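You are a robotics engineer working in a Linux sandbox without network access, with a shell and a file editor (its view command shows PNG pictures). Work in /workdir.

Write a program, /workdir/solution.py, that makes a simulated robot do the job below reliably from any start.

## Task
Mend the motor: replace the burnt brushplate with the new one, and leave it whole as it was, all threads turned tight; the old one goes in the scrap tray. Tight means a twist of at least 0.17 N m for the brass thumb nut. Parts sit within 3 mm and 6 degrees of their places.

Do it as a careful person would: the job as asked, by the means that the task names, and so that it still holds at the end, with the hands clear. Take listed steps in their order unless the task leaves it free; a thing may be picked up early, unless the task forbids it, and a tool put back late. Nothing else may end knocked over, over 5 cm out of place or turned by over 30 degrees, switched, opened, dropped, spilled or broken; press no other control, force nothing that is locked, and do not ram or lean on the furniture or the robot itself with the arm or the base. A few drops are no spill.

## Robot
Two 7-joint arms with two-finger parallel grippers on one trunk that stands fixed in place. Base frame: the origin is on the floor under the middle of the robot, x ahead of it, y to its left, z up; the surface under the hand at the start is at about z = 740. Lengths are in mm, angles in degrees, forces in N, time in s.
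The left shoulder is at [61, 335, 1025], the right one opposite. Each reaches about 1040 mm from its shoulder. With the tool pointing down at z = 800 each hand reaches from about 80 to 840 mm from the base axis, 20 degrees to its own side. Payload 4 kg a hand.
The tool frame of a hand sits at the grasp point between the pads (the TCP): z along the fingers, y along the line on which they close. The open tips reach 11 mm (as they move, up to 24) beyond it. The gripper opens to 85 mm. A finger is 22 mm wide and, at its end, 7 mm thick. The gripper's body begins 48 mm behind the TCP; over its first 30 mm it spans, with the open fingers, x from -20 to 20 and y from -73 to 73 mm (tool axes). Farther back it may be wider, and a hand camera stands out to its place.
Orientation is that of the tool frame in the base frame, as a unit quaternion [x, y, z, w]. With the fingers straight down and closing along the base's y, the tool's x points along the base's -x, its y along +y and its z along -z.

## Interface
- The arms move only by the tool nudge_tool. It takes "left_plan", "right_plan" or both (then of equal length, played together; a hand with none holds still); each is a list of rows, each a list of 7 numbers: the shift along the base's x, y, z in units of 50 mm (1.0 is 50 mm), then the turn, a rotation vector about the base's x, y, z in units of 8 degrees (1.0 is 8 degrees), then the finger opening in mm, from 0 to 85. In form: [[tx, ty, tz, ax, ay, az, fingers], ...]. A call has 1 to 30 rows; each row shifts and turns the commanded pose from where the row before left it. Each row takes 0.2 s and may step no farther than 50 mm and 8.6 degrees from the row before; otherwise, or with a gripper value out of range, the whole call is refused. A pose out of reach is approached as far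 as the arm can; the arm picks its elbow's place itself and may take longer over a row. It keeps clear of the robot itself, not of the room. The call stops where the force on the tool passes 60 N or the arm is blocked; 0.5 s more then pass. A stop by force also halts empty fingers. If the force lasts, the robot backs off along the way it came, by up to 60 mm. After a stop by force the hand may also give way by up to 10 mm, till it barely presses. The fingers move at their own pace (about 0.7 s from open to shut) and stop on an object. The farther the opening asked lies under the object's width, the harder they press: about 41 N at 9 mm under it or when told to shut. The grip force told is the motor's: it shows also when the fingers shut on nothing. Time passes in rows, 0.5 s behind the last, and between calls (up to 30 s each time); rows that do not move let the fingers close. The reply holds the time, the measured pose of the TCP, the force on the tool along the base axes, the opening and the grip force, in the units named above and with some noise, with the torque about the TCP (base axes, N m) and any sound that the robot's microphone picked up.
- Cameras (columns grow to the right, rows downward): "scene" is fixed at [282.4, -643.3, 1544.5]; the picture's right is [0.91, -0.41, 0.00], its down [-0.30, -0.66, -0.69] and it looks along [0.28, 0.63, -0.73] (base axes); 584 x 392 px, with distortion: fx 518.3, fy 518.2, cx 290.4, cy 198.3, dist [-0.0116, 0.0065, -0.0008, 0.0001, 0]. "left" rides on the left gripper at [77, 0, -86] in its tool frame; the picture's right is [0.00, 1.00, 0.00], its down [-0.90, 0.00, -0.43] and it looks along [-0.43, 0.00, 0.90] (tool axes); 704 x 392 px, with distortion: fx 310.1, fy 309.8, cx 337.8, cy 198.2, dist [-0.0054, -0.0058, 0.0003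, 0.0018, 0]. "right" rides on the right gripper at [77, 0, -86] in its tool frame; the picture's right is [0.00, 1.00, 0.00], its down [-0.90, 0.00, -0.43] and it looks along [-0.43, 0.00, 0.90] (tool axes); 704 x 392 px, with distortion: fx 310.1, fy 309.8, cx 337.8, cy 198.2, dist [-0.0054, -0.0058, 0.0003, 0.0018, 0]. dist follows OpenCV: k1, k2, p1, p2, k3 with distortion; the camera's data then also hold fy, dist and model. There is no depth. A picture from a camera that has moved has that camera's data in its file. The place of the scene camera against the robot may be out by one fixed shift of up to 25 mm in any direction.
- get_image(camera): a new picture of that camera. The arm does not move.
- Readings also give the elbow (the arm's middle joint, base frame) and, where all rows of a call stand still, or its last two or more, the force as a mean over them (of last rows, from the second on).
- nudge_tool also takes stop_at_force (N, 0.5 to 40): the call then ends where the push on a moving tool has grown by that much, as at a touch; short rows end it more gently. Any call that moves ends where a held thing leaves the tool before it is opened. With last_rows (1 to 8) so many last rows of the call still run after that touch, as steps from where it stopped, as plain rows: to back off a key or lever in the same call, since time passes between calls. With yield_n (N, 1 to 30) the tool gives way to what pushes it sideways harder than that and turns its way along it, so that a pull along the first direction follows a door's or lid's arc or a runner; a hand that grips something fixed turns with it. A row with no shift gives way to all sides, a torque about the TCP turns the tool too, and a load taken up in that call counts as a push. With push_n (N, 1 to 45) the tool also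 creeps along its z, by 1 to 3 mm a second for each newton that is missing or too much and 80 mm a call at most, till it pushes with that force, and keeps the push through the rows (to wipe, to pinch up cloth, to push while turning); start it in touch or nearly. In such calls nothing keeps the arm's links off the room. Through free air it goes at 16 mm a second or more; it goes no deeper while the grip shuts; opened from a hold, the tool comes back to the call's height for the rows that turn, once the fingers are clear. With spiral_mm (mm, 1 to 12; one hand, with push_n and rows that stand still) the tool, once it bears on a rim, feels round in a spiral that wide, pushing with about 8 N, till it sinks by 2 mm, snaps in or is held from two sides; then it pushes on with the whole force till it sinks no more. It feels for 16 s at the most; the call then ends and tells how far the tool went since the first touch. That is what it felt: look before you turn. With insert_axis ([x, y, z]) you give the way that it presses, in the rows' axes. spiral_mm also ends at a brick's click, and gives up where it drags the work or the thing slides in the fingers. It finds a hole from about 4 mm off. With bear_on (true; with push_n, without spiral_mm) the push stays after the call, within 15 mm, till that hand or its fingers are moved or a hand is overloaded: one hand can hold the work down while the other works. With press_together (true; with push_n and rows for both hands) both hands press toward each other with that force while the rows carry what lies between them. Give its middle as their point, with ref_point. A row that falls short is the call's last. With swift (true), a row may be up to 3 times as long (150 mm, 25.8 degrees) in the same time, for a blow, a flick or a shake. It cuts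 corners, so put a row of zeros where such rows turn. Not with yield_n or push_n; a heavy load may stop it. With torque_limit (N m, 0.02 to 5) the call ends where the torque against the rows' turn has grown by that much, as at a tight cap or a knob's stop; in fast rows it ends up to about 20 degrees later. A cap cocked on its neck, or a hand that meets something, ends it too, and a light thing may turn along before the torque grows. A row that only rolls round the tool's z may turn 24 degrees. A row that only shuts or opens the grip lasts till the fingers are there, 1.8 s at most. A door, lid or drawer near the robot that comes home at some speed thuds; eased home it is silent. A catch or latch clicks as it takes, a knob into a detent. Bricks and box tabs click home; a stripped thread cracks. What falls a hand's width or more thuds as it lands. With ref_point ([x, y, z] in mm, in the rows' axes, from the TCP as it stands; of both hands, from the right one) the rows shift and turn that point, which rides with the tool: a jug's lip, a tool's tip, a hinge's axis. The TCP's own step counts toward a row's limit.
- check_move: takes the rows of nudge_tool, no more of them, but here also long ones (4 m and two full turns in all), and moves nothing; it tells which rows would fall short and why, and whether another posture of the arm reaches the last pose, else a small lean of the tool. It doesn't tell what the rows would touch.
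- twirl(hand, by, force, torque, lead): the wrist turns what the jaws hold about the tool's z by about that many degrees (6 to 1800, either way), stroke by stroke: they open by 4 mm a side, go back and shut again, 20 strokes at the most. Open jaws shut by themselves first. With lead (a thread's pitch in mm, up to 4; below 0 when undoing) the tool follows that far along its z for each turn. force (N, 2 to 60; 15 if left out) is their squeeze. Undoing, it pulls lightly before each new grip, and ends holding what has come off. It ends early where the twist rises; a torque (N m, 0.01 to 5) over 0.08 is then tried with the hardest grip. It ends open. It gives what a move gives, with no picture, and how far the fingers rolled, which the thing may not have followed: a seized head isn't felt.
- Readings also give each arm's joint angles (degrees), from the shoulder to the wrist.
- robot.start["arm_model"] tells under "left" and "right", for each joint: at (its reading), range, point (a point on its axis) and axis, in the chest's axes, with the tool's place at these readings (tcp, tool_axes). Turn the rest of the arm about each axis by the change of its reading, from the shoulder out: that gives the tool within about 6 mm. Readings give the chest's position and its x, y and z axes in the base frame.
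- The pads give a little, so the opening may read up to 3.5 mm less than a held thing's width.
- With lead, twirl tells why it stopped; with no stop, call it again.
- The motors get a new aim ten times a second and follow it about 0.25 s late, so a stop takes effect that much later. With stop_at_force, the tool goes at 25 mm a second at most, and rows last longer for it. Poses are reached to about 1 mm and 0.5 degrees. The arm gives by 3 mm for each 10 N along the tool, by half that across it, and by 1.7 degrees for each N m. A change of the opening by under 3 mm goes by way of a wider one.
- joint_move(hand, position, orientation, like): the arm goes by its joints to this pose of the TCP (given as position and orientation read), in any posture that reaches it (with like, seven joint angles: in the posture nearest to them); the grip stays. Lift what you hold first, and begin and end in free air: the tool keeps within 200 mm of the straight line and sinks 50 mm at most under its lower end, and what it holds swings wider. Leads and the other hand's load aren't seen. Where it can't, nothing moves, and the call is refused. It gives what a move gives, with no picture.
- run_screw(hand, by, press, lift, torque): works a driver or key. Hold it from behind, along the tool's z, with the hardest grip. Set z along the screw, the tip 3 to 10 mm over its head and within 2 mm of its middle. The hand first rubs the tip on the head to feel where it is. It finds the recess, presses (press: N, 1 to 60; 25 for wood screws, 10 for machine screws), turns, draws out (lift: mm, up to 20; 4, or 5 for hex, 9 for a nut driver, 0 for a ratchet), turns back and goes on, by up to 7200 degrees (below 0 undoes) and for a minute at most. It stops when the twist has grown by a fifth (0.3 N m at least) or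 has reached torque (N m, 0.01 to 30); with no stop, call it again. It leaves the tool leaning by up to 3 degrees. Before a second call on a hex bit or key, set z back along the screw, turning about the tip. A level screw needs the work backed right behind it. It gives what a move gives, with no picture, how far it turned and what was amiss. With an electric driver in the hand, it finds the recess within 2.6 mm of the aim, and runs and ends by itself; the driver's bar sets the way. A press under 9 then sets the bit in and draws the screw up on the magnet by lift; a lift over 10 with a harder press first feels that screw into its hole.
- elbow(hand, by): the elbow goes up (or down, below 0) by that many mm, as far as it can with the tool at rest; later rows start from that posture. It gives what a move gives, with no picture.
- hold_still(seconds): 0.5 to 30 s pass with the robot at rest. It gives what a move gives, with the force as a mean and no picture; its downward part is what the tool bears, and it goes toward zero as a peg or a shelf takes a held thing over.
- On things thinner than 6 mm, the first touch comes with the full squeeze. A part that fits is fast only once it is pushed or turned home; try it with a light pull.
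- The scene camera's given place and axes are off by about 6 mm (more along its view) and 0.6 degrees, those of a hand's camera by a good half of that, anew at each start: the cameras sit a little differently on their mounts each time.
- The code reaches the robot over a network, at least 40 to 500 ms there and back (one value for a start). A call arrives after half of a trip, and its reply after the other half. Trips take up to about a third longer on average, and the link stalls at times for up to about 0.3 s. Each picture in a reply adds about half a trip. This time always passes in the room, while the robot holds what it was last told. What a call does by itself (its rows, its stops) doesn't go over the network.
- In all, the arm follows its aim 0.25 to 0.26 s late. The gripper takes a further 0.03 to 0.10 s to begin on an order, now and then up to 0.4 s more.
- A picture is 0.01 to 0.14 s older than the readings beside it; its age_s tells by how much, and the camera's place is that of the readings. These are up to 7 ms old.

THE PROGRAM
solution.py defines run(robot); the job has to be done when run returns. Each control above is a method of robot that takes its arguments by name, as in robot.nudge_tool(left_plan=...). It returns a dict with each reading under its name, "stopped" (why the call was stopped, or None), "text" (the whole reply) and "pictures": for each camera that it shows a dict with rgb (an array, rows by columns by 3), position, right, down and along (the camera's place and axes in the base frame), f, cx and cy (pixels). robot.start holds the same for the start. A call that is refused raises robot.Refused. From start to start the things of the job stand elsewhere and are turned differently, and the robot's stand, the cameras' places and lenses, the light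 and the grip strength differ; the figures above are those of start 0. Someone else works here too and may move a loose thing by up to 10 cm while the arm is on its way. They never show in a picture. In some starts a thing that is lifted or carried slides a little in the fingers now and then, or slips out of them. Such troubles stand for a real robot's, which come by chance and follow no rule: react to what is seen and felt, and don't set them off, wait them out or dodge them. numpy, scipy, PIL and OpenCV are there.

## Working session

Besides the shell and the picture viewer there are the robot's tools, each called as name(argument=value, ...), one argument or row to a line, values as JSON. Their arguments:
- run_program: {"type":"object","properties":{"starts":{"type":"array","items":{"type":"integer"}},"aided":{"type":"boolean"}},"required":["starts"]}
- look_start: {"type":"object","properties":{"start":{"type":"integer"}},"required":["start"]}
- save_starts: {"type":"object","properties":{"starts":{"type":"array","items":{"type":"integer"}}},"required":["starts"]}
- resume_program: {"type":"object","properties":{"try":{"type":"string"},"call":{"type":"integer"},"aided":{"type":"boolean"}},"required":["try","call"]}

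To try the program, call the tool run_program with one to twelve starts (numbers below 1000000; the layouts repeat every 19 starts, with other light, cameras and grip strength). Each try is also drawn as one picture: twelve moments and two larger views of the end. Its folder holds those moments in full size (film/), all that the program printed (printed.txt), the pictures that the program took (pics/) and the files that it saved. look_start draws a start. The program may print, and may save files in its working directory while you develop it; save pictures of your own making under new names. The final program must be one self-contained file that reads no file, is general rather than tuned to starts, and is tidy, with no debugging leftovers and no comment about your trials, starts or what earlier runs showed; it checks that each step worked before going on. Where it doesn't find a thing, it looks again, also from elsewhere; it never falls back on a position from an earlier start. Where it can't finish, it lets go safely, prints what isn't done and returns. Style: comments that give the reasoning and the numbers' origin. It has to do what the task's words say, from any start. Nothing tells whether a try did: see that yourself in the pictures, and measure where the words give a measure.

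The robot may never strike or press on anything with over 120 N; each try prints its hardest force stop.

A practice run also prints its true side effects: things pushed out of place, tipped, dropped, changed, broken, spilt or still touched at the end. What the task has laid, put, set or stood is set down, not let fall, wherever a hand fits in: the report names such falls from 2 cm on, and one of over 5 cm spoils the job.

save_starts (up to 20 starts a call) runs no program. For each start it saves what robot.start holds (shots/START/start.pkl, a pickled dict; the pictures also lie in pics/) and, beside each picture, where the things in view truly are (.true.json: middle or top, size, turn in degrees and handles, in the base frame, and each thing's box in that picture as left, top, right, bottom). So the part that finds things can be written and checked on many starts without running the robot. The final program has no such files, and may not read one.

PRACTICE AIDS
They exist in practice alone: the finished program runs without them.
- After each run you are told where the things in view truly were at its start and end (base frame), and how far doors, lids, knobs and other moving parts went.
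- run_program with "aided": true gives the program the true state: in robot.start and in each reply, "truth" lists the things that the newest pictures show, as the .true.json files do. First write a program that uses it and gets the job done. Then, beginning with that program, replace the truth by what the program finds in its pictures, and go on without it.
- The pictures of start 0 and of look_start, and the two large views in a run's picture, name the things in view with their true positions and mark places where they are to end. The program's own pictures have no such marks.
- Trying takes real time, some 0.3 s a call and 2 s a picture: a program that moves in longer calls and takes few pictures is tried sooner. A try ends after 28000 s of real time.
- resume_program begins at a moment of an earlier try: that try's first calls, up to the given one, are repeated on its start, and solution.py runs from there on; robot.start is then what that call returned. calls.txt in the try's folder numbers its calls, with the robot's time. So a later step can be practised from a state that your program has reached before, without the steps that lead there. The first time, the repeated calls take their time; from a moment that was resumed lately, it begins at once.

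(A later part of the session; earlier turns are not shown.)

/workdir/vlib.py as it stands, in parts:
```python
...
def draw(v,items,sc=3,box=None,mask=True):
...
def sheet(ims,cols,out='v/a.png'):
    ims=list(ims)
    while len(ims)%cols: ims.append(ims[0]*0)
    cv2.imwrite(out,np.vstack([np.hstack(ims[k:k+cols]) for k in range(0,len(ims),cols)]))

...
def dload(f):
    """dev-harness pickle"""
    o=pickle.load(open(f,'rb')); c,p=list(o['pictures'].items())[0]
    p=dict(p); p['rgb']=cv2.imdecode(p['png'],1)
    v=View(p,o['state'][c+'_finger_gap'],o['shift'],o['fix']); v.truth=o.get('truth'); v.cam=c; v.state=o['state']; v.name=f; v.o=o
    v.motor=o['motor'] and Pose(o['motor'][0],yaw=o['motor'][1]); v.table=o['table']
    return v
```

run_program(
  starts=[21,25,34,37,49,51,55,57,59,63,88,103],
  aided=true,
)

```text
start 21: the program ran to its end; ended at 1125 s after 446 calls; force stops 0; side effects: none; picture: runs/031_start21/film.png
truly, at the start (base frame, mm): new brushplate middle [591.0, 251.0, 747.0], turned 69.0 degrees; motor end cover middle [635.0, 50.0, 831.0], turned -90.0 degrees; brass thumb nut middle [635.0, 88.0, 850.0], turned -90.0 degrees; brass thumb nut middle [635.0, 12.0, 850.0], turned -90.0 degrees; scrap tray top [624.0, -188.0, 744.0], turned -89.0 degrees; scrap tray middle [624.0, -188.0, 752.0], turned -89.0 degrees; white loom lead middle [623.0, -426.0, 744.0]; red loom lead middle [670.0, -462.0, 744.0]; white loom plug middle [769.0, -360.0, 748.0], turned -90.0 degrees
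truly, at the end (base frame, mm): motor end cover middle [634.0, 50.0, 831.0], turned -90.0 degrees; brass thumb nut middle [635.0, 88.0, 850.0], turned -168.0 degrees; brass thumb nut middle [635.0, 12.0, 850.0], turned -115.0 degrees; burnt brushplate middle [627.0, -189.0, 751.0], turned -135.0 degrees; scrap tray top [624.0, -188.0, 744.0], turned -89.0 degrees; white loom lead middle [623.0, -426.0, 744.0]; red loom lead middle [670.0, -462.0, 744.0]; blue loom lead middle [664.0, -504.0, 744.0]
take off the insulating disc: left arm stopped in row 8 (left hand): the held thing left the tool
put the burnt brushplate in the scrap tray: left arm stopped in row 3 (left hand): the held thing left the tool
put the burnt brushplate in the scrap tray: left arm does not reach [635.  50. 849.]
put the burnt brushplate in the scrap tray: the burnt brushplate is not seen where it should be
calls 417 pictures 46 time 1070.6
AUDIT right nut turned on by 1.0
AUDIT left nut turned on by 1.0

start 25: the program ran to its end; ended at 870 s after 377 calls; force stops 0; side effects: none; picture: runs/031_start25/film.png
truly, at the start (base frame, mm): new brushplate middle [527.0, 149.0, 747.0], turned -72.0 degrees; motor end cover middle [585.0, 0.0, 831.0], turned -90.0 degrees; brass thumb nut middle [585.0, 38.0, 850.0], turned -90.0 degrees; brass thumb nut middle [585.0, -38.0, 850.0], turned -90.0 degrees; scrap tray top [551.0, -255.0, 744.0], turned -94.0 degrees; scrap tray middle [551.0, -255.0, 752.0], turned -94.0 degrees; white loom lead middle [574.0, -476.0, 744.0]; white loom plug middle [719.0, -410.0, 748.0], turned -90.0 degrees; red loom lead middle [620.0, -511.0, 744.0]; blue loom lead middle [615.0, -554.0, 744.0]
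truly, at the end (base frame, mm): new brushplate middle [585.0, -1.0, 822.0], turned -91.0 degrees; motor end cover middle [585.0, 0.0, 831.0], turned -91.0 degrees; brass thumb nut middle [585.0, 38.0, 850.0], turned -86.0 degrees; brass thumb nut middle [585.0, -38.0, 850.0], turned -92.0 degrees; burnt brushplate middle [554.0, -256.0, 751.0], turned -45.0 degrees; scrap tray top [551.0, -255.0, 744.0], turned -94.0 degrees; white loom lead middle [574.0, -476.0, 744.0]; scrap tray middle [551.0, -255.0, 752.0], turned -94.0 degrees; red loom lead middle [620.0, -511.0, 744.0]; blue loom lead middle [615.0, -554.0, 744.0]
calls 348 pictures 34 time 817.1
AUDIT right nut turned on by 1.0
AUDIT left nut turned on by 1.0

start 34: the program ran to its end; ended at 875 s after 393 calls; force stops 0; side effects: none; picture: runs/031_start34/film.png
truly, at the start (base frame, mm): new brushplate middle [425.0, 198.0, 747.0], turned 116.0 degrees; motor end cover middle [535.0, 50.0, 831.0], turned -90.0 degrees; brass thumb nut middle [535.0, 88.0, 850.0], turned -90.0 degrees; brass thumb nut middle [535.0, 12.0, 850.0], turned -90.0 degrees; scrap tray top [683.0, -179.0, 744.0], turned -84.0 degrees; scrap tray middle [683.0, -179.0, 752.0], turned -84.0 degrees; white loom lead middle [524.0, -426.0, 744.0]
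truly, at the end (base frame, mm): new brushplate middle [535.0, 51.0, 822.0], turned -91.0 degrees; motor end cover middle [535.0, 50.0, 831.0], turned -91.0 degrees; brass thumb nut middle [535.0, 88.0, 850.0], turned -103.0 degrees; brass thumb nut middle [535.0, 12.0, 850.0], turned -84.0 degrees; burnt brushplate middle [685.0, -175.0, 751.0], turned -40.0 degrees; scrap tray top [683.0, -179.0, 744.0], turned -84.0 degrees; white loom lead middle [524.0, -426.0, 744.0]; red loom lead middle [570.0, -461.0, 744.0]; blue loom lead middle [565.0, -504.0, 744.0]; blue loom plug middle [604.0, -582.0, 748.0], turned -180.0 degrees; white loom plug middle [669.0, -360.0, 748.0], turned -90.0 degrees; red loom plug middle [668.0, -517.0, 748.0], turned -180.0 degrees
screw on the left nut: the left nut has slipped out of the fingers
calls 364 pictures 37 time 825.8
AUDIT right nut turned on by 0.0
AUDIT left nut turned on by 0.0

start 37: the program ran to its end; ended at 830 s after 374 calls; force stops 0; side effects: none; picture: runs/031_start37/film.png
truly, at the start (base frame, mm): new brushplate middle [563.0, 96.0, 747.0], turned 73.0 degrees; motor end cover middle [585.0, -50.0, 831.0], turned -90.0 degrees; brass thumb nut middle [585.0, -12.0, 850.0], turned -90.0 degrees; brass thumb nut middle [585.0, -88.0, 850.0], turned -90.0 degrees; scrap tray top [620.0, -313.0, 744.0], turned -91.0 degrees; scrap tray middle [620.0, -313.0, 752.0], turned -91.0 degrees
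truly, at the end (base frame, mm): new brushplate middle [585.0, -50.0, 822.0], turned -91.0 degrees; motor end cover middle [585.0, -50.0, 831.0], turned -91.0 degrees; brass thumb nut middle [585.0, -12.0, 850.0], turned -90.0 degrees; brass thumb nut middle [585.0, -88.0, 850.0], turned -93.0 degrees; burnt brushplate middle [622.0, -315.0, 751.0], turned -60.0 degrees; scrap tray top [620.0, -313.0, 744.0], turned -91.0 degrees; white loom lead middle [574.0, -526.0, 744.0]; scrap tray middle [620.0, -313.0, 752.0], turned -91.0 degrees; red loom lead middle [620.0, -561.0, 744.0]
calls 345 pictures 35 time 780.3
AUDIT right nut turned on by 5.0
AUDIT left nut turned on by 1.0

start 49: the program ran to its end; ended at 1187 s after 527 calls; force stops 0; side effects: none; picture: runs/031_start49/film.png
truly, at the start (base frame, mm): new brushplate middle [509.0, 250.0, 747.0], turned 97.0 degrees; motor end cover middle [535.0, 0.0, 831.0], turned -90.0 degrees; brass thumb nut middle [535.0, 38.0, 850.0], turned -90.0 degrees; brass thumb nut middle [535.0, -38.0, 850.0], turned -90.0 degrees; scrap tray top [617.0, -192.0, 744.0], turned -83.0 degrees; scrap tray middle [617.0, -192.0, 752.0], turned -83.0 degrees
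truly, at the end (base frame, mm): motor end cover middle [535.0, 0.0, 831.0], turned -90.0 degrees; brass thumb nut middle [535.0, 38.0, 850.0], turned -115.0 degrees; brass thumb nut middle [535.0, -38.0, 850.0], turned 121.0 degrees; burnt brushplate middle [618.0, -192.0, 751.0], turned -135.0 degrees; scrap tray top [617.0, -192.0, 744.0], turned -83.0 degrees; white loom lead middle [524.0, -476.0, 744.0]; red loom lead middle [570.0, -511.0, 744.0]; blue loom lead middle [565.0, -554.0, 744.0]; white loom plug middle [669.0, -410.0, 748.0], turned -90.0 degrees; scrap tray middle [617.0, -192.0, 752.0], turned -83.0 degrees
take off the cover: left arm stopped in row 12 (left hand): the held thing left the tool
take off the insulating disc: the insulating disc has slipped out of the fingers
put the burnt brushplate in the scrap tray: right arm stopped in row 6 (right hand): the held thing left the tool
screw on the right nut: the right nut has slipped out of the fingers
screw on the right nut: left arm stopped in row 6 (left hand): the held thing left the tool
calls 498 pictures 48 time 1133.8
AUDIT right nut turned on by 1.0
AUDIT left nut turned on by 0.0

start 51: the program ran to its end; ended at 884 s after 373 calls; force stops 0; side effects: none; picture: runs/031_start51/film.png
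truly, at the start (base frame, mm): new brushplate middle [425.0, 51.0, 747.0], turned -16.0 degrees; motor end cover middle [585.0, 0.0, 831.0], turned -90.0 degrees; brass thumb nut middle [585.0, 38.0, 850.0], turned -90.0 degrees; brass thumb nut middle [585.0, -38.0, 850.0], turned -90.0 degrees; scrap tray top [635.0, -210.0, 744.0], turned -67.0 degrees; motor leaflet middle [845.0, 126.0, 873.0], turned -77.0 degrees; scrap tray middle [635.0, -210.0, 752.0], turned -67.0 degrees
truly, at the end (base frame, mm): new brushplate middle [585.0, 0.0, 822.0], turned -91.0 degrees; motor end cover middle [585.0, 0.0, 831.0], turned -91.0 degrees; brass thumb nut middle [585.0, 38.0, 850.0], turned -87.0 degrees; brass thumb nut middle [585.0, -38.0, 850.0], turned -91.0 degrees; burnt brushplate middle [637.0, -210.0, 751.0], turned -45.0 degrees; scrap tray top [635.0, -210.0, 744.0], turned -67.0 degrees; white loom lead middle [574.0, -476.0, 744.0]; red loom lead middle [620.0, -511.0, 744.0]; blue loom lead middle [615.0, -554.0, 744.0]
calls 344 pictures 34 time 828.5
AUDIT right nut turned on by 2.0
AUDIT left nut turned on by 1.0

start 55: the program ran to its end; ended at 1042 s after 422 calls; force stops 0; side effects: none; picture: runs/031_start55/film.png
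truly, at the start (base frame, mm): new brushplate middle [658.0, 203.0, 747.0], turned -120.0 degrees; motor end cover middle [585.0, 0.0, 831.0], turned -90.0 degrees; brass thumb nut middle [585.0, 38.0, 850.0], turned -90.0 degrees; brass thumb nut middle [585.0, -38.0, 850.0], turned -90.0 degrees; scrap tray top [551.0, -255.0, 744.0], turned -55.0 degrees; scrap tray middle [551.0, -255.0, 752.0], turned -55.0 degrees; white loom lead middle [574.0, -476.0, 744.0]; white loom plug middle [719.0, -410.0, 748.0], turned -90.0 degrees; red loom lead middle [620.0, -511.0, 744.0]; blue loom lead middle [615.0, -554.0, 744.0]
truly, at the end (base frame, mm): motor end cover middle [585.0, 1.0, 831.0], turned -90.0 degrees; brass thumb nut middle [585.0, 38.0, 850.0], turned -127.0 degrees; brass thumb nut middle [585.0, -38.0, 850.0], turned -106.0 degrees; burnt brushplate middle [553.0, -257.0, 751.0], turned -135.0 degrees; scrap tray top [551.0, -255.0, 744.0], turned -55.0 degrees; white loom lead middle [574.0, -476.0, 744.0]; scrap tray middle [551.0, -255.0, 752.0], turned -55.0 degrees; red loom lead middle [620.0, -511.0, 744.0]; blue loom lead middle [615.0, -554.0, 744.0]
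calls 393 pictures 43 time 983.7
AUDIT right nut turned on by 4.0
AUDIT left nut turned on by 5.0

start 57: the program ran to its end; ended at 989 s after 395 calls; force stops 0; side effects: none; picture: runs/031_start57/film.png
truly, at the start (base frame, mm): new brushplate middle [519.0, 130.0, 747.0], turned -38.0 degrees; motor end cover middle [635.0, -50.0, 831.0], turned -90.0 degrees; brass thumb nut middle [635.0, -12.0, 850.0], turned -90.0 degrees; brass thumb nut middle [635.0, -88.0, 850.0], turned -90.0 degrees; scrap tray top [656.0, -320.0, 744.0], turned -116.0 degrees
truly, at the end (base frame, mm): new brushplate middle [635.0, -50.0, 822.0], turned -90.0 degrees; motor end cover middle [635.0, -49.0, 831.0], turned -91.0 degrees; brass thumb nut middle [635.0, -12.0, 850.0], turned -89.0 degrees; brass thumb nut middle [635.0, -88.0, 850.0], turned -92.0 degrees; burnt brushplate middle [658.0, -321.0, 751.0], turned -60.0 degrees; scrap tray top [656.0, -320.0, 744.0], turned -116.0 degrees; white loom lead middle [624.0, -526.0, 744.0]; scrap tray middle [656.0, -320.0, 752.0], turned -116.0 degrees
calls 366 pictures 34 time 936.8
AUDIT right nut turned on by 1.0
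AUDIT left nut turned on by 1.0

start 59: the program ran to its end; ended at 1182 s after 522 calls; force stops 0; side effects: none; picture: runs/031_start59/film.png
truly, at the start (base frame, mm): new brushplate middle [591.0, 251.0, 747.0], turned 69.0 degrees; motor end cover middle [635.0, 50.0, 831.0], turned -90.0 degrees; brass thumb nut middle [635.0, 88.0, 850.0], turned -90.0 degrees; brass thumb nut middle [635.0, 12.0, 850.0], turned -90.0 degrees; scrap tray top [624.0, -188.0, 744.0], turned -89.0 degrees; scrap tray middle [624.0, -188.0, 752.0], turned -89.0 degrees
truly, at the end (base frame, mm): motor end cover middle [635.0, 51.0, 831.0], turned -90.0 degrees; brass thumb nut middle [635.0, 88.0, 850.0], turned -166.0 degrees; brass thumb nut middle [635.0, 12.0, 850.0], turned 176.0 degrees; burnt brushplate middle [627.0, -187.0, 751.0], turned -135.0 degrees; scrap tray top [624.0, -188.0, 744.0], turned -89.0 degrees; white loom lead middle [623.0, -426.0, 744.0]; red loom lead middle [670.0, -462.0, 744.0]; blue loom lead middle [664.0, -504.0, 744.0]
take off the right nut: the right nut has slipped out of the fingers
take off the cover: the cover has slipped out of the fingers
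screw on the left nut: left arm stopped in row 13 (left hand): the held thing left the tool
calls 493 pictures 48 time 1128.1
AUDIT right nut turned on by 2.0
AUDIT left nut turned on by 1.0

start 63: the program ran to its end; ended at 926 s after 374 calls; force stops 0; side effects: none; picture: runs/031_start63/film.png
truly, at the start (base frame, mm): new brushplate middle [527.0, 149.0, 747.0], turned -72.0 degrees; motor end cover middle [585.0, 0.0, 831.0], turned -90.0 degrees; brass thumb nut middle [585.0, 38.0, 850.0], turned -90.0 degrees; brass thumb nut middle [585.0, -38.0, 850.0], turned -90.0 degrees; scrap tray top [551.0, -255.0, 744.0], turned -94.0 degrees; scrap tray middle [551.0, -255.0, 752.0], turned -94.0 degrees; white loom lead middle [574.0, -476.0, 744.0]; white loom plug middle [719.0, -410.0, 748.0], turned -90.0 degrees; red loom lead middle [620.0, -511.0, 744.0]; blue loom lead middle [615.0, -554.0, 744.0]
truly, at the end (base frame, mm): new brushplate middle [586.0, -1.0, 822.0], turned -90.0 degrees; motor end cover middle [585.0, 0.0, 831.0], turned -91.0 degrees; brass thumb nut middle [585.0, 38.0, 850.0], turned -70.0 degrees; brass thumb nut middle [585.0, -38.0, 850.0], turned -91.0 degrees; burnt brushplate middle [553.0, -255.0, 751.0], turned -45.0 degrees; scrap tray top [551.0, -255.0, 744.0], turned -94.0 degrees; white loom lead middle [574.0, -476.0, 744.0]; scrap tray middle [551.0, -255.0, 752.0], turned -94.0 degrees; red loom lead middle [620.0, -511.0, 744.0]; blue loom lead middle [615.0, -554.0, 744.0]
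calls 345 pictures 34 time 869.3
AUDIT right nut turned on by 0.0
AUDIT left nut turned on by 5.0

start 88: the program ran to its end; ended at 812 s after 382 calls; force stops 0; side effects: none; picture: runs/031_start88/film.png
truly, at the start (base frame, mm): new brushplate middle [541.0, 184.0, 747.0], turned -58.0 degrees; motor end cover middle [585.0, -50.0, 831.0], turned -90.0 degrees; brass thumb nut middle [585.0, -12.0, 850.0], turned -90.0 degrees; brass thumb nut middle [585.0, -88.0, 850.0], turned -90.0 degrees; scrap tray top [499.0, -209.0, 744.0], turned -98.0 degrees; scrap tray middle [499.0, -209.0, 752.0], turned -98.0 degrees; white loom lead middle [574.0, -526.0, 744.0]
truly, at the end (base frame, mm): new brushplate middle [585.0, -51.0, 822.0], turned -91.0 degrees; motor end cover middle [585.0, -50.0, 831.0], turned -91.0 degrees; brass thumb nut middle [585.0, -12.0, 850.0], turned -85.0 degrees; brass thumb nut middle [585.0, -88.0, 850.0], turned -98.0 degrees; burnt brushplate middle [500.0, -212.0, 751.0], turned -45.0 degrees; scrap tray top [499.0, -209.0, 744.0], turned -98.0 degrees; scrap tray middle [499.0, -209.0, 752.0], turned -98.0 degrees; white loom lead middle [574.0, -526.0, 744.0]; red loom lead middle [620.0, -561.0, 744.0]; blue loom lead middle [615.0, -604.0, 744.0]
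calls 353 pictures 36 time 765.2
AUDIT right nut turned on by 1.0
AUDIT left nut turned on by 1.0

start 103: the program ran to its end; ended at 900 s after 391 calls; force stops 0; side effects: none; picture: runs/031_start103/film.png
truly, at the start (base frame, mm): new brushplate middle [537.0, 55.0, 747.0], turned 58.0 degrees; motor end cover middle [685.0, -50.0, 831.0], turned -90.0 degrees; brass thumb nut middle [685.0, -12.0, 850.0], turned -90.0 degrees; brass thumb nut middle [685.0, -88.0, 850.0], turned -90.0 degrees; scrap tray top [664.0, -315.0, 744.0], turned -106.0 degrees; scrap tray middle [664.0, -315.0, 752.0], turned -106.0 degrees; white loom lead middle [674.0, -526.0, 744.0]
truly, at the end (base frame, mm): new brushplate middle [686.0, -50.0, 822.0], turned -90.0 degrees; motor end cover middle [685.0, -50.0, 831.0], turned -90.0 degrees; brass thumb nut middle [685.0, -12.0, 850.0], turned -89.0 degrees; brass thumb nut middle [685.0, -88.0, 850.0], turned -90.0 degrees; burnt brushplate middle [667.0, -316.0, 751.0], turned -61.0 degrees; scrap tray top [664.0, -315.0, 744.0], turned -106.0 degrees; scrap tray middle [664.0, -315.0, 752.0], turned -106.0 degrees
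fit the new brushplate: right arm stopped in row 4 (right hand): the held thing left the tool
calls 362 pictures 36 time 851.5
AUDIT right nut turned on by 1.0
AUDIT left nut turned on by 1.0
```

```bash
cd /workdir; cat lg.sh lg2.sh; grep -n "TROUBLE\|< hunt\|< confirm" runs/031_start21/log.txt | cut -c1-220 | head -40
```

```text
#!/bin/bash
# lg.sh RUN FROM TO : compact log between call numbers
awk -v a=$2 -v b=$3 '{n=$0; sub(/^\[ */,"",n); n=n+0; if (n>=a && n<=b) print}' runs/$1/log.txt | sed -E 's/stopped in row/STOP/; s/\((right|left) hand\): the force on the tool changed by as much as was asked//; s/ J7 \[[^]]*\]//; s/\{.stop_at_force.: ([0-9.]+)\}/f\1/; s/ +/ /g' | { if [ "$4" = T ]; then cat; else sed -E 's/ T \[[^]]*\]//'; fi; } | cut -c1-${5:-230}
#!/bin/bash
# lg2.sh RUN PATTERN N : the N lines before the first match
grep -m${4:-1} -B$3 "$2" runs/$1/log.txt | sed -E 's/stopped in row/STOP/; s/\((right|left) hand\): the force on the tool changed by as much as was asked//; s/\{.stop_at_force.: ([0-9.]+)\}/f\1/; s/ T \[[^]]*\]//; s/ +/ /g' | cut -c1-260
81:[ 59  166.6]   < confirm right nut: err [ 0.  -0.3  0.1] yaw 0.0 tilt 0.0 | true [524.0, -41.0, 753.0] -8.0 0
131:[ 99  287.6]   < confirm left nut: err [-0.5 -0.3  0.1] yaw 0.0 tilt 0.0 | true [526.0, 140.0, 753.0] -67.0 0
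139:[103  293.5]    < confirm cover: err [-0.1 -0.   0.6] yaw 0.1 tilt 0.0 | true [635.0, 50.0, 831.0] -90.0 0
165:[121  322.8]   < confirm cover: err [-0.8 -0.2  0.6] yaw 0.5 tilt 0.0 | true [444.0, 51.0, 759.0] 0.0 0
173:[125  329.5]    < confirm insulating disc: err [-0.1 -0.   0.1] yaw 0.1 tilt 0.0 | true [635.0, 50.0, 835.0] -90.0 0
190:[136  346.9]    TROUBLE left arm stopped in row 8 (left hand): the held thing left the tool
199:[141  353.2]   < hunt insulating disc: err [-0.8  0.3  0.1] yaw -8.7 tilt 0.0 | true [466.0, 219.0, 745.0] -171.0 0
206:[144  357.2]   < confirm burnt brushplate: err [-0.1 -0.   0.6] yaw 0.1 tilt 0.0 | true [635.0, 50.0, 822.0] -90.0 0
211:[145  357.2]    < confirm burnt brushplate: err [-0.1 -0.   0.6] yaw 0.1 tilt 0.0 | true [635.0, 50.0, 822.0] -90.0 0
221:[152  369.7]     TROUBLE left arm stopped in row 3 (left hand): the held thing left the tool
229:[156  374.4]   < hunt burnt brushplate: err [-2.3  0.2  2.6] yaw -0.1 tilt 0.0 | true [636.0, 46.0, 856.0] -89.0 0
235:[158  386.3]    < confirm burnt brushplate: err [ -1.1   4.  -33.4] yaw -0.9 tilt 0.0 | true [636.0, 46.0, 856.0] -89.0 0
243:[164  394.6]     TROUBLE left arm does not reach [635.  50. 849.]
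264:[177  429.4]     TROUBLE the burnt brushplate is not seen where it should be
271:[180  440.7]   < hunt burnt brushplate: err [ 0.  -0.4  0.6] yaw 0.0 tilt 0.0 | true [540.0, 54.0, 747.0] -117.0 0
281:[184  449.8]     < confirm burnt brushplate: err [-3.5 -2.4  0.6] yaw -0.1 tilt 0.0 | true [540.0, 54.0, 747.0] -117.0 0
285:[186  454.3]     < confirm burnt brushplate: err [-0.4  3.7  0.6] yaw 0.0 tilt 0.0 | true [540.0, 54.0, 747.0] -117.0 0
289:[188  458.5]     < confirm burnt brushplate: err [ 4.4 -0.8  0.6] yaw -0.1 tilt 0.0 | true [540.0, 54.0, 747.0] -117.0 0
296:[192  468.8]    < confirm burnt brushplate: err [-0.1 -0.4  0.6] yaw -0.4 tilt 0.0 | true [540.0, 54.0, 747.0] -117.0 0
325:[211  495.4]   < confirm burnt brushplate: err [-0.3 -0.3  0.6] yaw 0.3 tilt 0.0 | true [627.0, -189.0, 751.0] -135.0 0
334:[215  503.0]    < confirm new brushplate: err [0.1 0.1 0.6] yaw 0.5 tilt 0.0 | true [591.0, 251.0, 747.0] 69.0 0
359:[232  532.9]   < confirm new brushplate: err [-0.1  1.   0.6] yaw 0.1 tilt 0.0 | true [635.0, 49.0, 822.0] -90.0 0
367:[236  542.6]    < confirm insulating disc: err [-0.4  0.2  0.1] yaw -8.7 tilt 0.0 | true [466.0, 219.0, 745.0] -171.0 0
398:[257  573.4]   < confirm insulating disc: err [-0.1 -0.   0.1] yaw -7.9 tilt 0.0 | true [635.0, 50.0, 835.0] -82.0 0
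406:[261  579.6]    < confirm cover: err [-0.  -0.3  0.6] yaw 0.5 tilt 0.0 | true [443.0, 51.0, 759.0] 0.0 0
432:[279  611.1]   < confirm cover: err [ 0.9 -0.   0.6] yaw 0.1 tilt 0.0 | true [634.0, 50.0, 831.0] -90.0 0
441:[284  622.3]    < confirm right nut: err [ 0.2 -0.2  0.1] yaw 0.0 tilt 0.0 | true [524.0, -41.0, 753.0] -8.0 0
527:[354  880.6]    < confirm left nut: err [-0.6 -0.2  0.1] yaw 0.0 tilt 0.0 | true [526.0, 140.0, 753.0] -67.0 0
```

```bash
cd /workdir && ./lg.sh 031_start21 146 178 | cut -c1-200; python3 - <<'E'
from vlib import *
fs=sorted(glob.glob('runs/031_start21/p1[5-7]*.pkl'))
print(fs)
sheet([draw(dload(f),[],sc=1,mask=False) for f in fs[:6]],2)
E
```

```text
[146 359.3] nudge l 3 [633.5 52.2 849.3] d [-1.4 2.2 0.6] [45.2 -0. -0.1] F [-0.9, 0.2, -0.1] gap 80.4 0.1
[147 360.4] nudge l 2 [633.5 52. 849.4] d [-1.2 1.7 0.6] [45.2 -0. -0.1] F [-0.3, 0.1, 1.5] gap 80.4 0.1
[148 361.9] nudge l 4 f6.0 [634.2 49. 835.9] d [-0.7 -1. -0.4] [45.2 -0. -0.1] F [0.5, -1.1, 0.2] gap 80.4 0.0
[149 363.7] nudge l 1 [634.2 49.5 836.4] d [-0.2 0.2 0.4] [45.2 -0.1 -0.2] F [-0.2, 0.0, 0.7] gap 68.0 38.7
[150 364.9] nudge l 2 [634.2 49.5 836.4] d [-0.2 0.2 0.4] [45.2 -0.1 -0.2] F [-0.2, 0.2, -0.4] gap 68.0 38.2
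[150 364.9] > lift burnt brushplate
[151 367.6] nudge l 10 f20.0 [633.7 48.4 872.9] d [-0.7 -0.9 0.9] [45.2 -0.1 -0.2] F [-0.3, -0.5, -0.3] gap 68.0 38.6
[152 369.7] nudge l 3 [632.5 48. 910.5] d [-1.6 -0.9 0.4] [45.3 -0. 0. ] F [0.1, 0.2, 0.4] gap 0.2 31.8 STOP 3 (left hand): the held thing left the tool
[152 369.7] TROUBLE left arm STOP 3 (left hand): the held thing left the tool
[152 369.7] > free_hand
[153 371.0] nudge l 3 [632.5 48.1 910.5] d [0. 0.1 0. ] [45.3 -0. 0. ] F [-0.3, -0.7, 0.6] gap 0.2 31.5
[154 372.3] nudge l 1 [632.5 48.1 910.6] d [0. 0.1 0.1] [45.3 -0. 0. ] F [0.0, 0.3, 0.7] gap 30.0 0.0
[154 372.3] > find_missing
[154 372.3] > hunt burnt brushplate
[155 374.4] nudge l 7 [609.2 48.9 975.3] d [1.1 0.2 0.2] [-0.2 0. -0.1] F [-0.8, -0.4, -0.7] gap 84.7 0.1
[156 374.4] picture lookouts
[156 374.4] < hunt burnt brushplate: err [-2.3 0.2 2.6] yaw -0.1 tilt 0.0 | true [636.0, 46.0, 856.0] -89.0 0
[156 374.4] > scrap
[156 374.4] > take burnt brushplate
[157 386.3] nudge l 7 [631.7 45.9 916.8] d [-2. -0.3 0.5] [45.9 -0.3 -0. ] F [0.8, -0.4, 0.7] gap 84.7 0.0
[157 386.3] > confirm burnt brushplate
[158 386.3] picture confirm
[158 386.3] < confirm burnt brushplate: err [ -1.1 4. -33.4] yaw -0.9 tilt 0.0 | true [636.0, 46.0, 856.0] -89.0 0
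[158 386.3] > grip burnt brushplate
[159 388.5] nudge l 5 [634.6 48.2 862.5] d [-0.3 -1.8 13.8] [45.3 -0. -0.4] F [-3.4, 0.0, 17.2] gap 82.4 8.8
[160 389.6] nudge l 2 [634.7 48.2 862.5] d [-0.2 -1.8 13.8] [45.3 -0. -0.4] F [-3.3, 0.4, 16.3] gap 82.4 8.8
[161 391.2] nudge l 2 [635.9 47. 860.9] d [ 1. -3. 12.2] [44.9 0.5 -0.8] F [-7.6, -0.2, 34.1] gap 85.0 21.7
[162 392.3] nudge l 2 [636. 47. 861.] d [ 1.1 -3. 12.3] [44.8 0.5 -0.8] F [-7.4, 1.8, 33.6] gap 85.0 21.3
[163 393.4] nudge l 2 [636.4 46.6 860.3] d [ 1.5 -3.4 11.6] [44.8 0.3 -0.4] F [-7.2, -2.0, 46.9] gap 86.4 26.1
[164 394.6] nudge l 2 [636.4 46.7 860.3] d [ 1.5 -3.3 11.6] [44.8 0.3 -0.4] F [-8.1, -2.9, 45.8] gap 86.4 25.4
[164 394.6] TROUBLE left arm does not reach [635. 50. 849.]
[164 394.6] > free_hand
[165 395.9] nudge l 3 [636.4 46.7 860.3] d [0. 0. 0.] [44.8 0.3 -0.4] F [-6.6, -1.8, 45.7] gap 86.4 25.2
[166 397.3] nudge l 7 [631.8 57.7 891.1] d [ 3.2 7.1 -179. ] [54.8 -0.2 0.4] F [0.6, -0.3, 5.0] gap 83.5 1.2 STOP 4 (left hand): the held thing left the tool
[167 399.2] nudge l 6 [ 630.8 57.8 1064.9] d [-1. 0.1 -5.2] [84.7 -0.6 0.9] F [1.1, -0.4, 0.2] gap 80.3 0.0
[168 401.9] time: 401.9 | left_position: [530.9, 84.8, 1118.2] | left_orientation: [-0.374, 0.926, -0.027, -0.039] | left_wrist_force: [-0.4, -0.4, 0.1] | left_ft_torque: [-0.01, 0.0, 0.0] | left_fing
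[168 401.9] joint l 0 {'hand': 'left', 'position': [530.9628655511056, 84.6544721246437, 1118.2819796100198], 'orientation': [-0.3730318724185455, 0.9265483397471787, -0.02775740282175324, -0.03981108
[169 404.7] time: 404.7 | left_position: [386.1, 114.0, 1123.0] | left_orientation: [0.032, 0.999, 0.001, -0.001] | left_wrist_force: [-0.1, 0.0, -0.2] | left_ft_torque: [0.0, 0.0, -0.02] | left_finge
[169 404.7] joint l 0 {'hand': 'left', 'position': [385.73769372344924, 113.74692135263801, 1122.9883337748433], 'orientation': [0.03132741022565689, 0.9995087408823938, -0.0008150012990277561, 0.0004
[169 404.7] > find_missing
[169 404.7] > scrap
[169 404.7] > take burnt brushplate
[170 407.3] nudge l 9 [633.4 48.5 914. ] d [-1.5 -1.5 3.9] [45.3 0.2 -0.2] F [-0.2, -0.1, 0.7] gap 85.1 0.1
[171 408.7] nudge l 3 [634.7 47.9 882.1] d [-0.2 -2.1 1.8] [45.2 0.2 -0.2] F [0.0, -0.5, -0.3] gap 85.1 0.0
[171 408.7] > confirm burnt brushplate
[172 408.7] picture confirm
[173 417.5] nudge l 2 [635. 49.1 909.9] d [ 0.1 -0.3 -0.2] [45.2 0.2 -0.3] F [0.5, 0.3, -0.1] gap 85.1 0.1
[174 420.3] nudge l 10 [635.6 50.8 907.8] d [ 0.7 1.4 -2.3] [115.2 0.3 0. ] F [0.5, -0.6, 0.3] gap 85.1 0.1
[175 420.3] picture confirm
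[176 429.4] nudge l 10 [635.9 50. 908.7] d [ 0.9 0.3 -1.4] [-175. 0.3 -0.1] F [-0.1, -0.2, -0.9] gap 85.1 0.1
[177 429.4] picture confirm
[177 429.4] TROUBLE the burnt brushplate is not seen where it should be
[177 429.4] > free_hand
[178 435.2] nudge l 3 [636. 50.2 908.6] d [ 0.9 0.5 -1.3] [-175. 0.3 -0.1] F [0.6, -0.7, -1.0] gap 85.1 0.1
[178 435.2] > find_missing
[178 435.2] > hunt burnt brushplate
['runs/031_start21/p156_lookouts.pkl', 'runs/031_start21/p158_confirm.pkl', 'runs/031_start21/p172_confirm.pkl', 'runs/031_start21/p175_confirm.pkl', 'runs/031_start21/p177_confirm.pkl']
```

View /workdir/v/a.png

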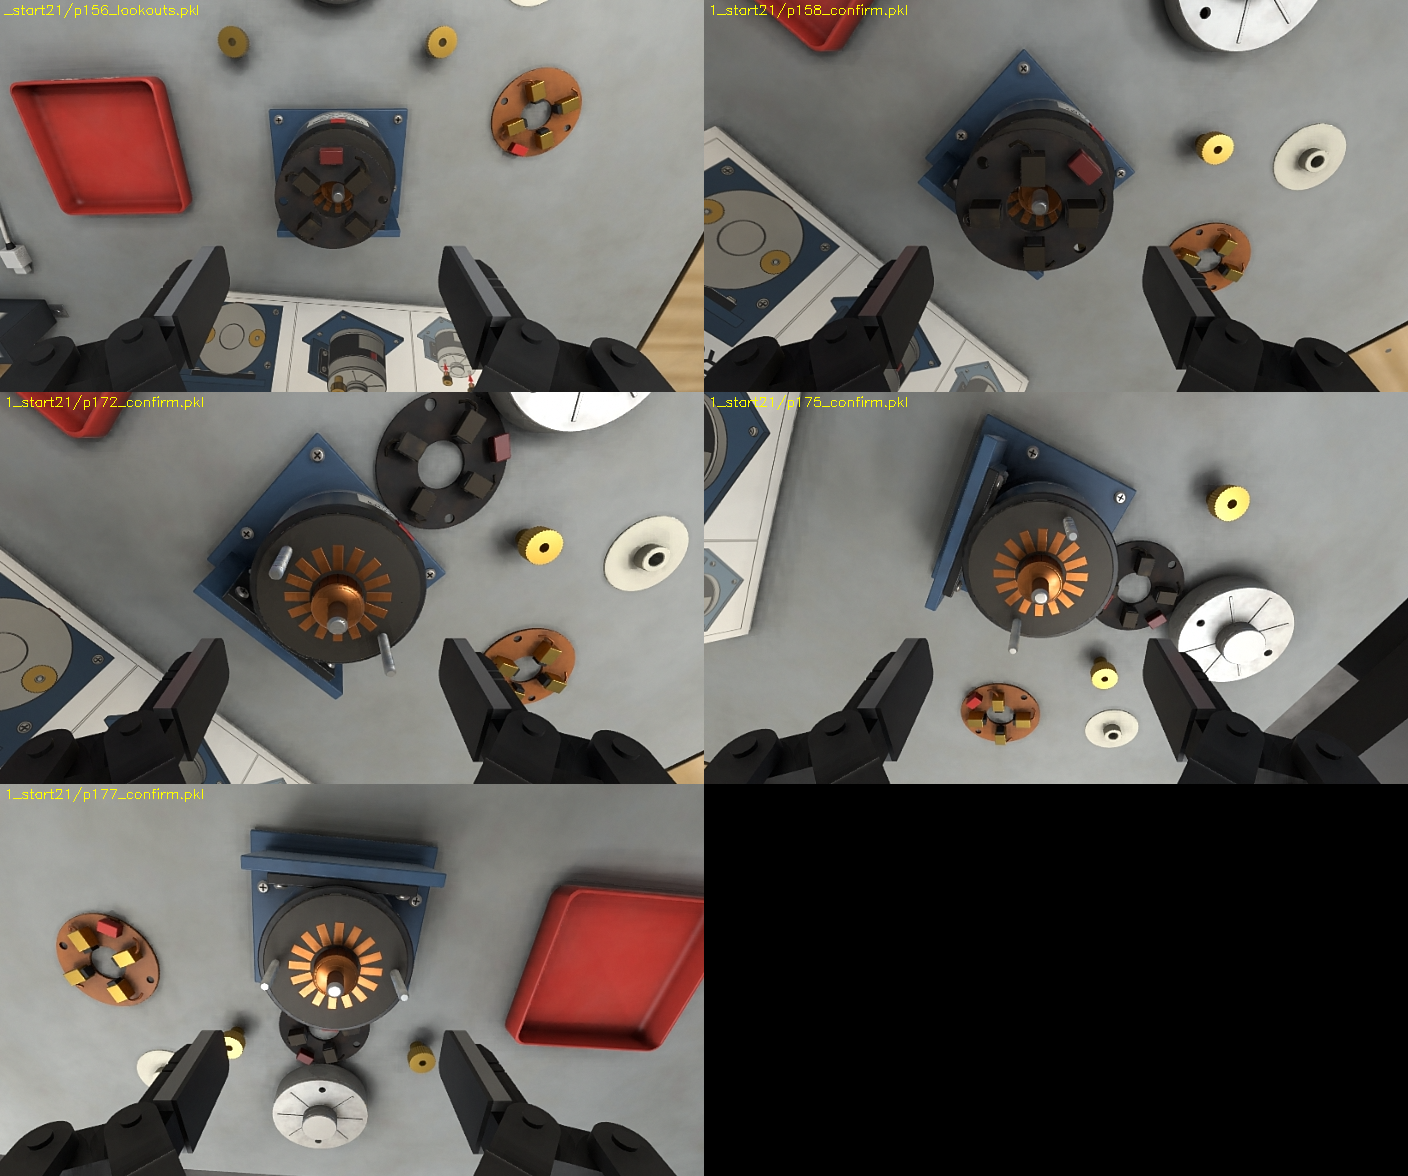

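```bash
cd /workdir && grep -h "^REST\|^LOST" runs/029_*/printed.txt | awk '{print}' | sed 's/insulating //; s/brushplate //' | sort -k2,2 -s | cut -c1-100; cat t38.py
```

```text
REST burnt call 266 out 1 [-245.8  -62.3    7.1] 254 tilt 180
LOST burnt brushplate
REST burnt call 260 in 4 [123.1  12.8   7.1] 124 tilt 0
LOST burnt brushplate
REST burnt call 203 in 1 [-93.9  39.8   8.1] 102 tilt 1
REST burnt call 227 out 1 [-110.9 -172.2   19.1] 205 tilt 165
LOST burnt brushplate
REST burnt call 271 in 1 [-267.7  -71.1    8.1] 277 tilt 179
LOST burnt brushplate
REST burnt call 287 in 1 [-91.9  50.8  21.1] 105 tilt 18
REST burnt call 334 in 2 [   1.1 -236.2 -732.9] 236 tilt 180
LOST burnt brushplate
REST burnt call 299 in 1 [-104.   -24.4    7.1] 107 tilt 0
REST burnt call 317 out 1 [-211.     8.6    7.1] 211 tilt 180
LOST burnt brushplate
REST burnt call 203 out 0 [-9.9 -5.2 99. ] 11 tilt 22
LOST burnt brushplate
REST burnt call 217 in 1 [  17.1 -150.4    6.9] 151 tilt 0
REST burnt call 233 out 0 [-93.9  20.6   6.9] 96 tilt 0
REST burnt call 251 in 1 [-93.9  48.6  13.9] 106 tilt 9
REST cover call 111 out 1 [-261.8  301.7 -720.9] 399 tilt 180
LOST cover
REST cover call 109 out 1 [   1.1 -150.2   24.1] 150 tilt 165
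LOST cover
REST cover call 121 in 4 [-19.8  -0.1  97.1] 20 tilt 28
LOST cover
REST cover call 110 in 2 [-168.9  -18.2   22.1] 170 tilt 170
LOST cover
REST cover call 110 in 2 [-73.7 -41.1  52.1] 84 tilt 54
LOST cover
REST cover call 111 out 1 [ -82.9 -171.2   19.1] 190 tilt 180
LOST cover
REST cover call 112 out 0 [-19.8  -0.   97.1] 20 tilt 28
LOST cover
REST cover call 110 in 2 [-151.   214.6   21.1] 262 tilt 2
LOST cover
REST cover call 112 out 0 [-20.   -0.2  96.1] 20 tilt 28
LOST cover
REST cover call 112 in 2 [ 56.1 382.8  19. ] 387 tilt 180
LOST cover
REST cover call 111 in 4 [-20.   -0.2  96.1] 20 tilt 28
LOST cover
REST cover call 111 in 2 [-109.9 -137.4   22.9] 176 tilt 166
LOST cover
REST disc call 202 in 4 [-17.8 107.7   5.1] 109 tilt 180
LOST disc
REST disc call 200 out 1 [-110.9  -68.2    5.1] 130 tilt 180
LOST disc
REST disc call 167 in 3 [-81.9 -27.2   5.1] 86 tilt 0
LOST disc
REST disc call 171 in 3 [-34.7  -6.1  98.1] 35 tilt 6
REST disc call 203 out 0 [-76.7  73.9   8.1] 107 tilt 6
REST disc call 227 in 4 [ 0.3  0.9 95.1] 1 tilt 0
REST disc call 189 in 1 [-94.9 -49.2   5.1] 107 tilt 0
REST disc call 208 in 2 [-215.9   -2.2    5.1] 216 tilt 0
REST disc call 230 out 1 [-97.9  31.8   5.1] 103 tilt 180
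LOST disc
REST disc call 175 in 3 [-97.   50.6   5.1] 109 tilt 0
REST disc call 193 out 0 [-241.    63.6    5.1] 249 tilt 0
REST disc call 219 in 4 [-163.    78.6    5.1] 181 tilt 180
LOST disc
REST disc call 166 out 0 [-89.9  -1.2   5. ] 90 tilt 0
LOST disc
REST disc call 165 out 1 [-79.9 -63.4   4.9] 102 tilt 180
LOST disc
REST new call 325 in 3 [-160.8  -39.3   23.1] 166 tilt 150
LOST new brushplate
REST new call 313 in 2 [-109.9   21.8    7.1] 112 tilt 180
LOST new brushplate
REST new call 290 in 1 [-34.9 -92.2  11.1] 99 tilt 5
REST new call 318 in 3 [-151.9   64.8   13.1] 165 tilt 170
LOST new brushplate
REST new call 376 in 3 [-73.7  66.9  11.1] 100 tilt 5
REST new call 419 in 2 [-277.7  -16.1   18.1] 278 tilt 14
REST new call 454 in 3 [ -99.7 -153.1    7.1] 183 tilt 180
LOST new brushplate
REST new call 393 in 3 [-115.9  -56.2   15.1] 129 tilt 164
LOST new brushplate
LOST new brushplate
REST new call 296 in 4 [115.1  -3.4  10.9] 115 tilt 4
LOST new brushplate
from vlib import *
import glob
rows=[]
for f in sorted(glob.glob('runs/02[89]_*/p*.pkl')):
    o=pickle.load(open(f,'rb'))
    if not o['motor'] or not any(k in f for k in ('pictures','lookouts','confirm')): continue
    c=list(o['pictures'])[0]
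    if o['state'][c+'_finger_gap']<80: continue
    v=dload(f)
    if not o['fix'].any(): continue
    for key in ('cover','disc','burnt','new'):
        for t in true(v,key):
            ce=np.array(t['centre'],float); px=v.project(ce)
            if ce[2]<700 or not (20<px[0]<684 and 20<px[1]<372): continue
            seat={'cover':831,'disc':835,'burnt':822,'new':822}[key]
            if flat_distance(ce,v.motor.origin)<4 and abs(ce[2]-seat)<2 and t['tilt']<3: continue
            rows.append(dict(f=f,key=key,c=ce,tilt=t['tilt'],yaw=t['yaw'],d=np.linalg.norm(v.eye-ce),off=flat_distance(ce,v.state[c+'_position']),m=flat_distance(ce,v.motor.origin)))
# thin out: at most 5 distinct views a resting pose
keep=[];seen={}
for r in rows:
    k=(r['f'].split('/')[1],r['key'],tuple(np.round(r['c']/4)),round(r['tilt']/4))
    l=seen.setdefault(k,[])
    sig=(round(r['d']/15),round(r['off']/15),r['f'].split('_')[-1])
    if sig in l or len(l)>=6: continue
    l.append(sig); keep.append(r)
pickle.dump(keep,open('fallen.pkl','wb'))
print(len(rows),len(keep),len(seen))
for key in ('cover','disc','burnt','new'):
    k=[r for r in keep if r['key']==key]
    print(key,len(k),'plain',sum(r['tilt']<3 for r in k),'tilted',sum(3<=r['tilt']<90 for r in k),'flipped',sum(r['tilt']>=90 for r in k))
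```

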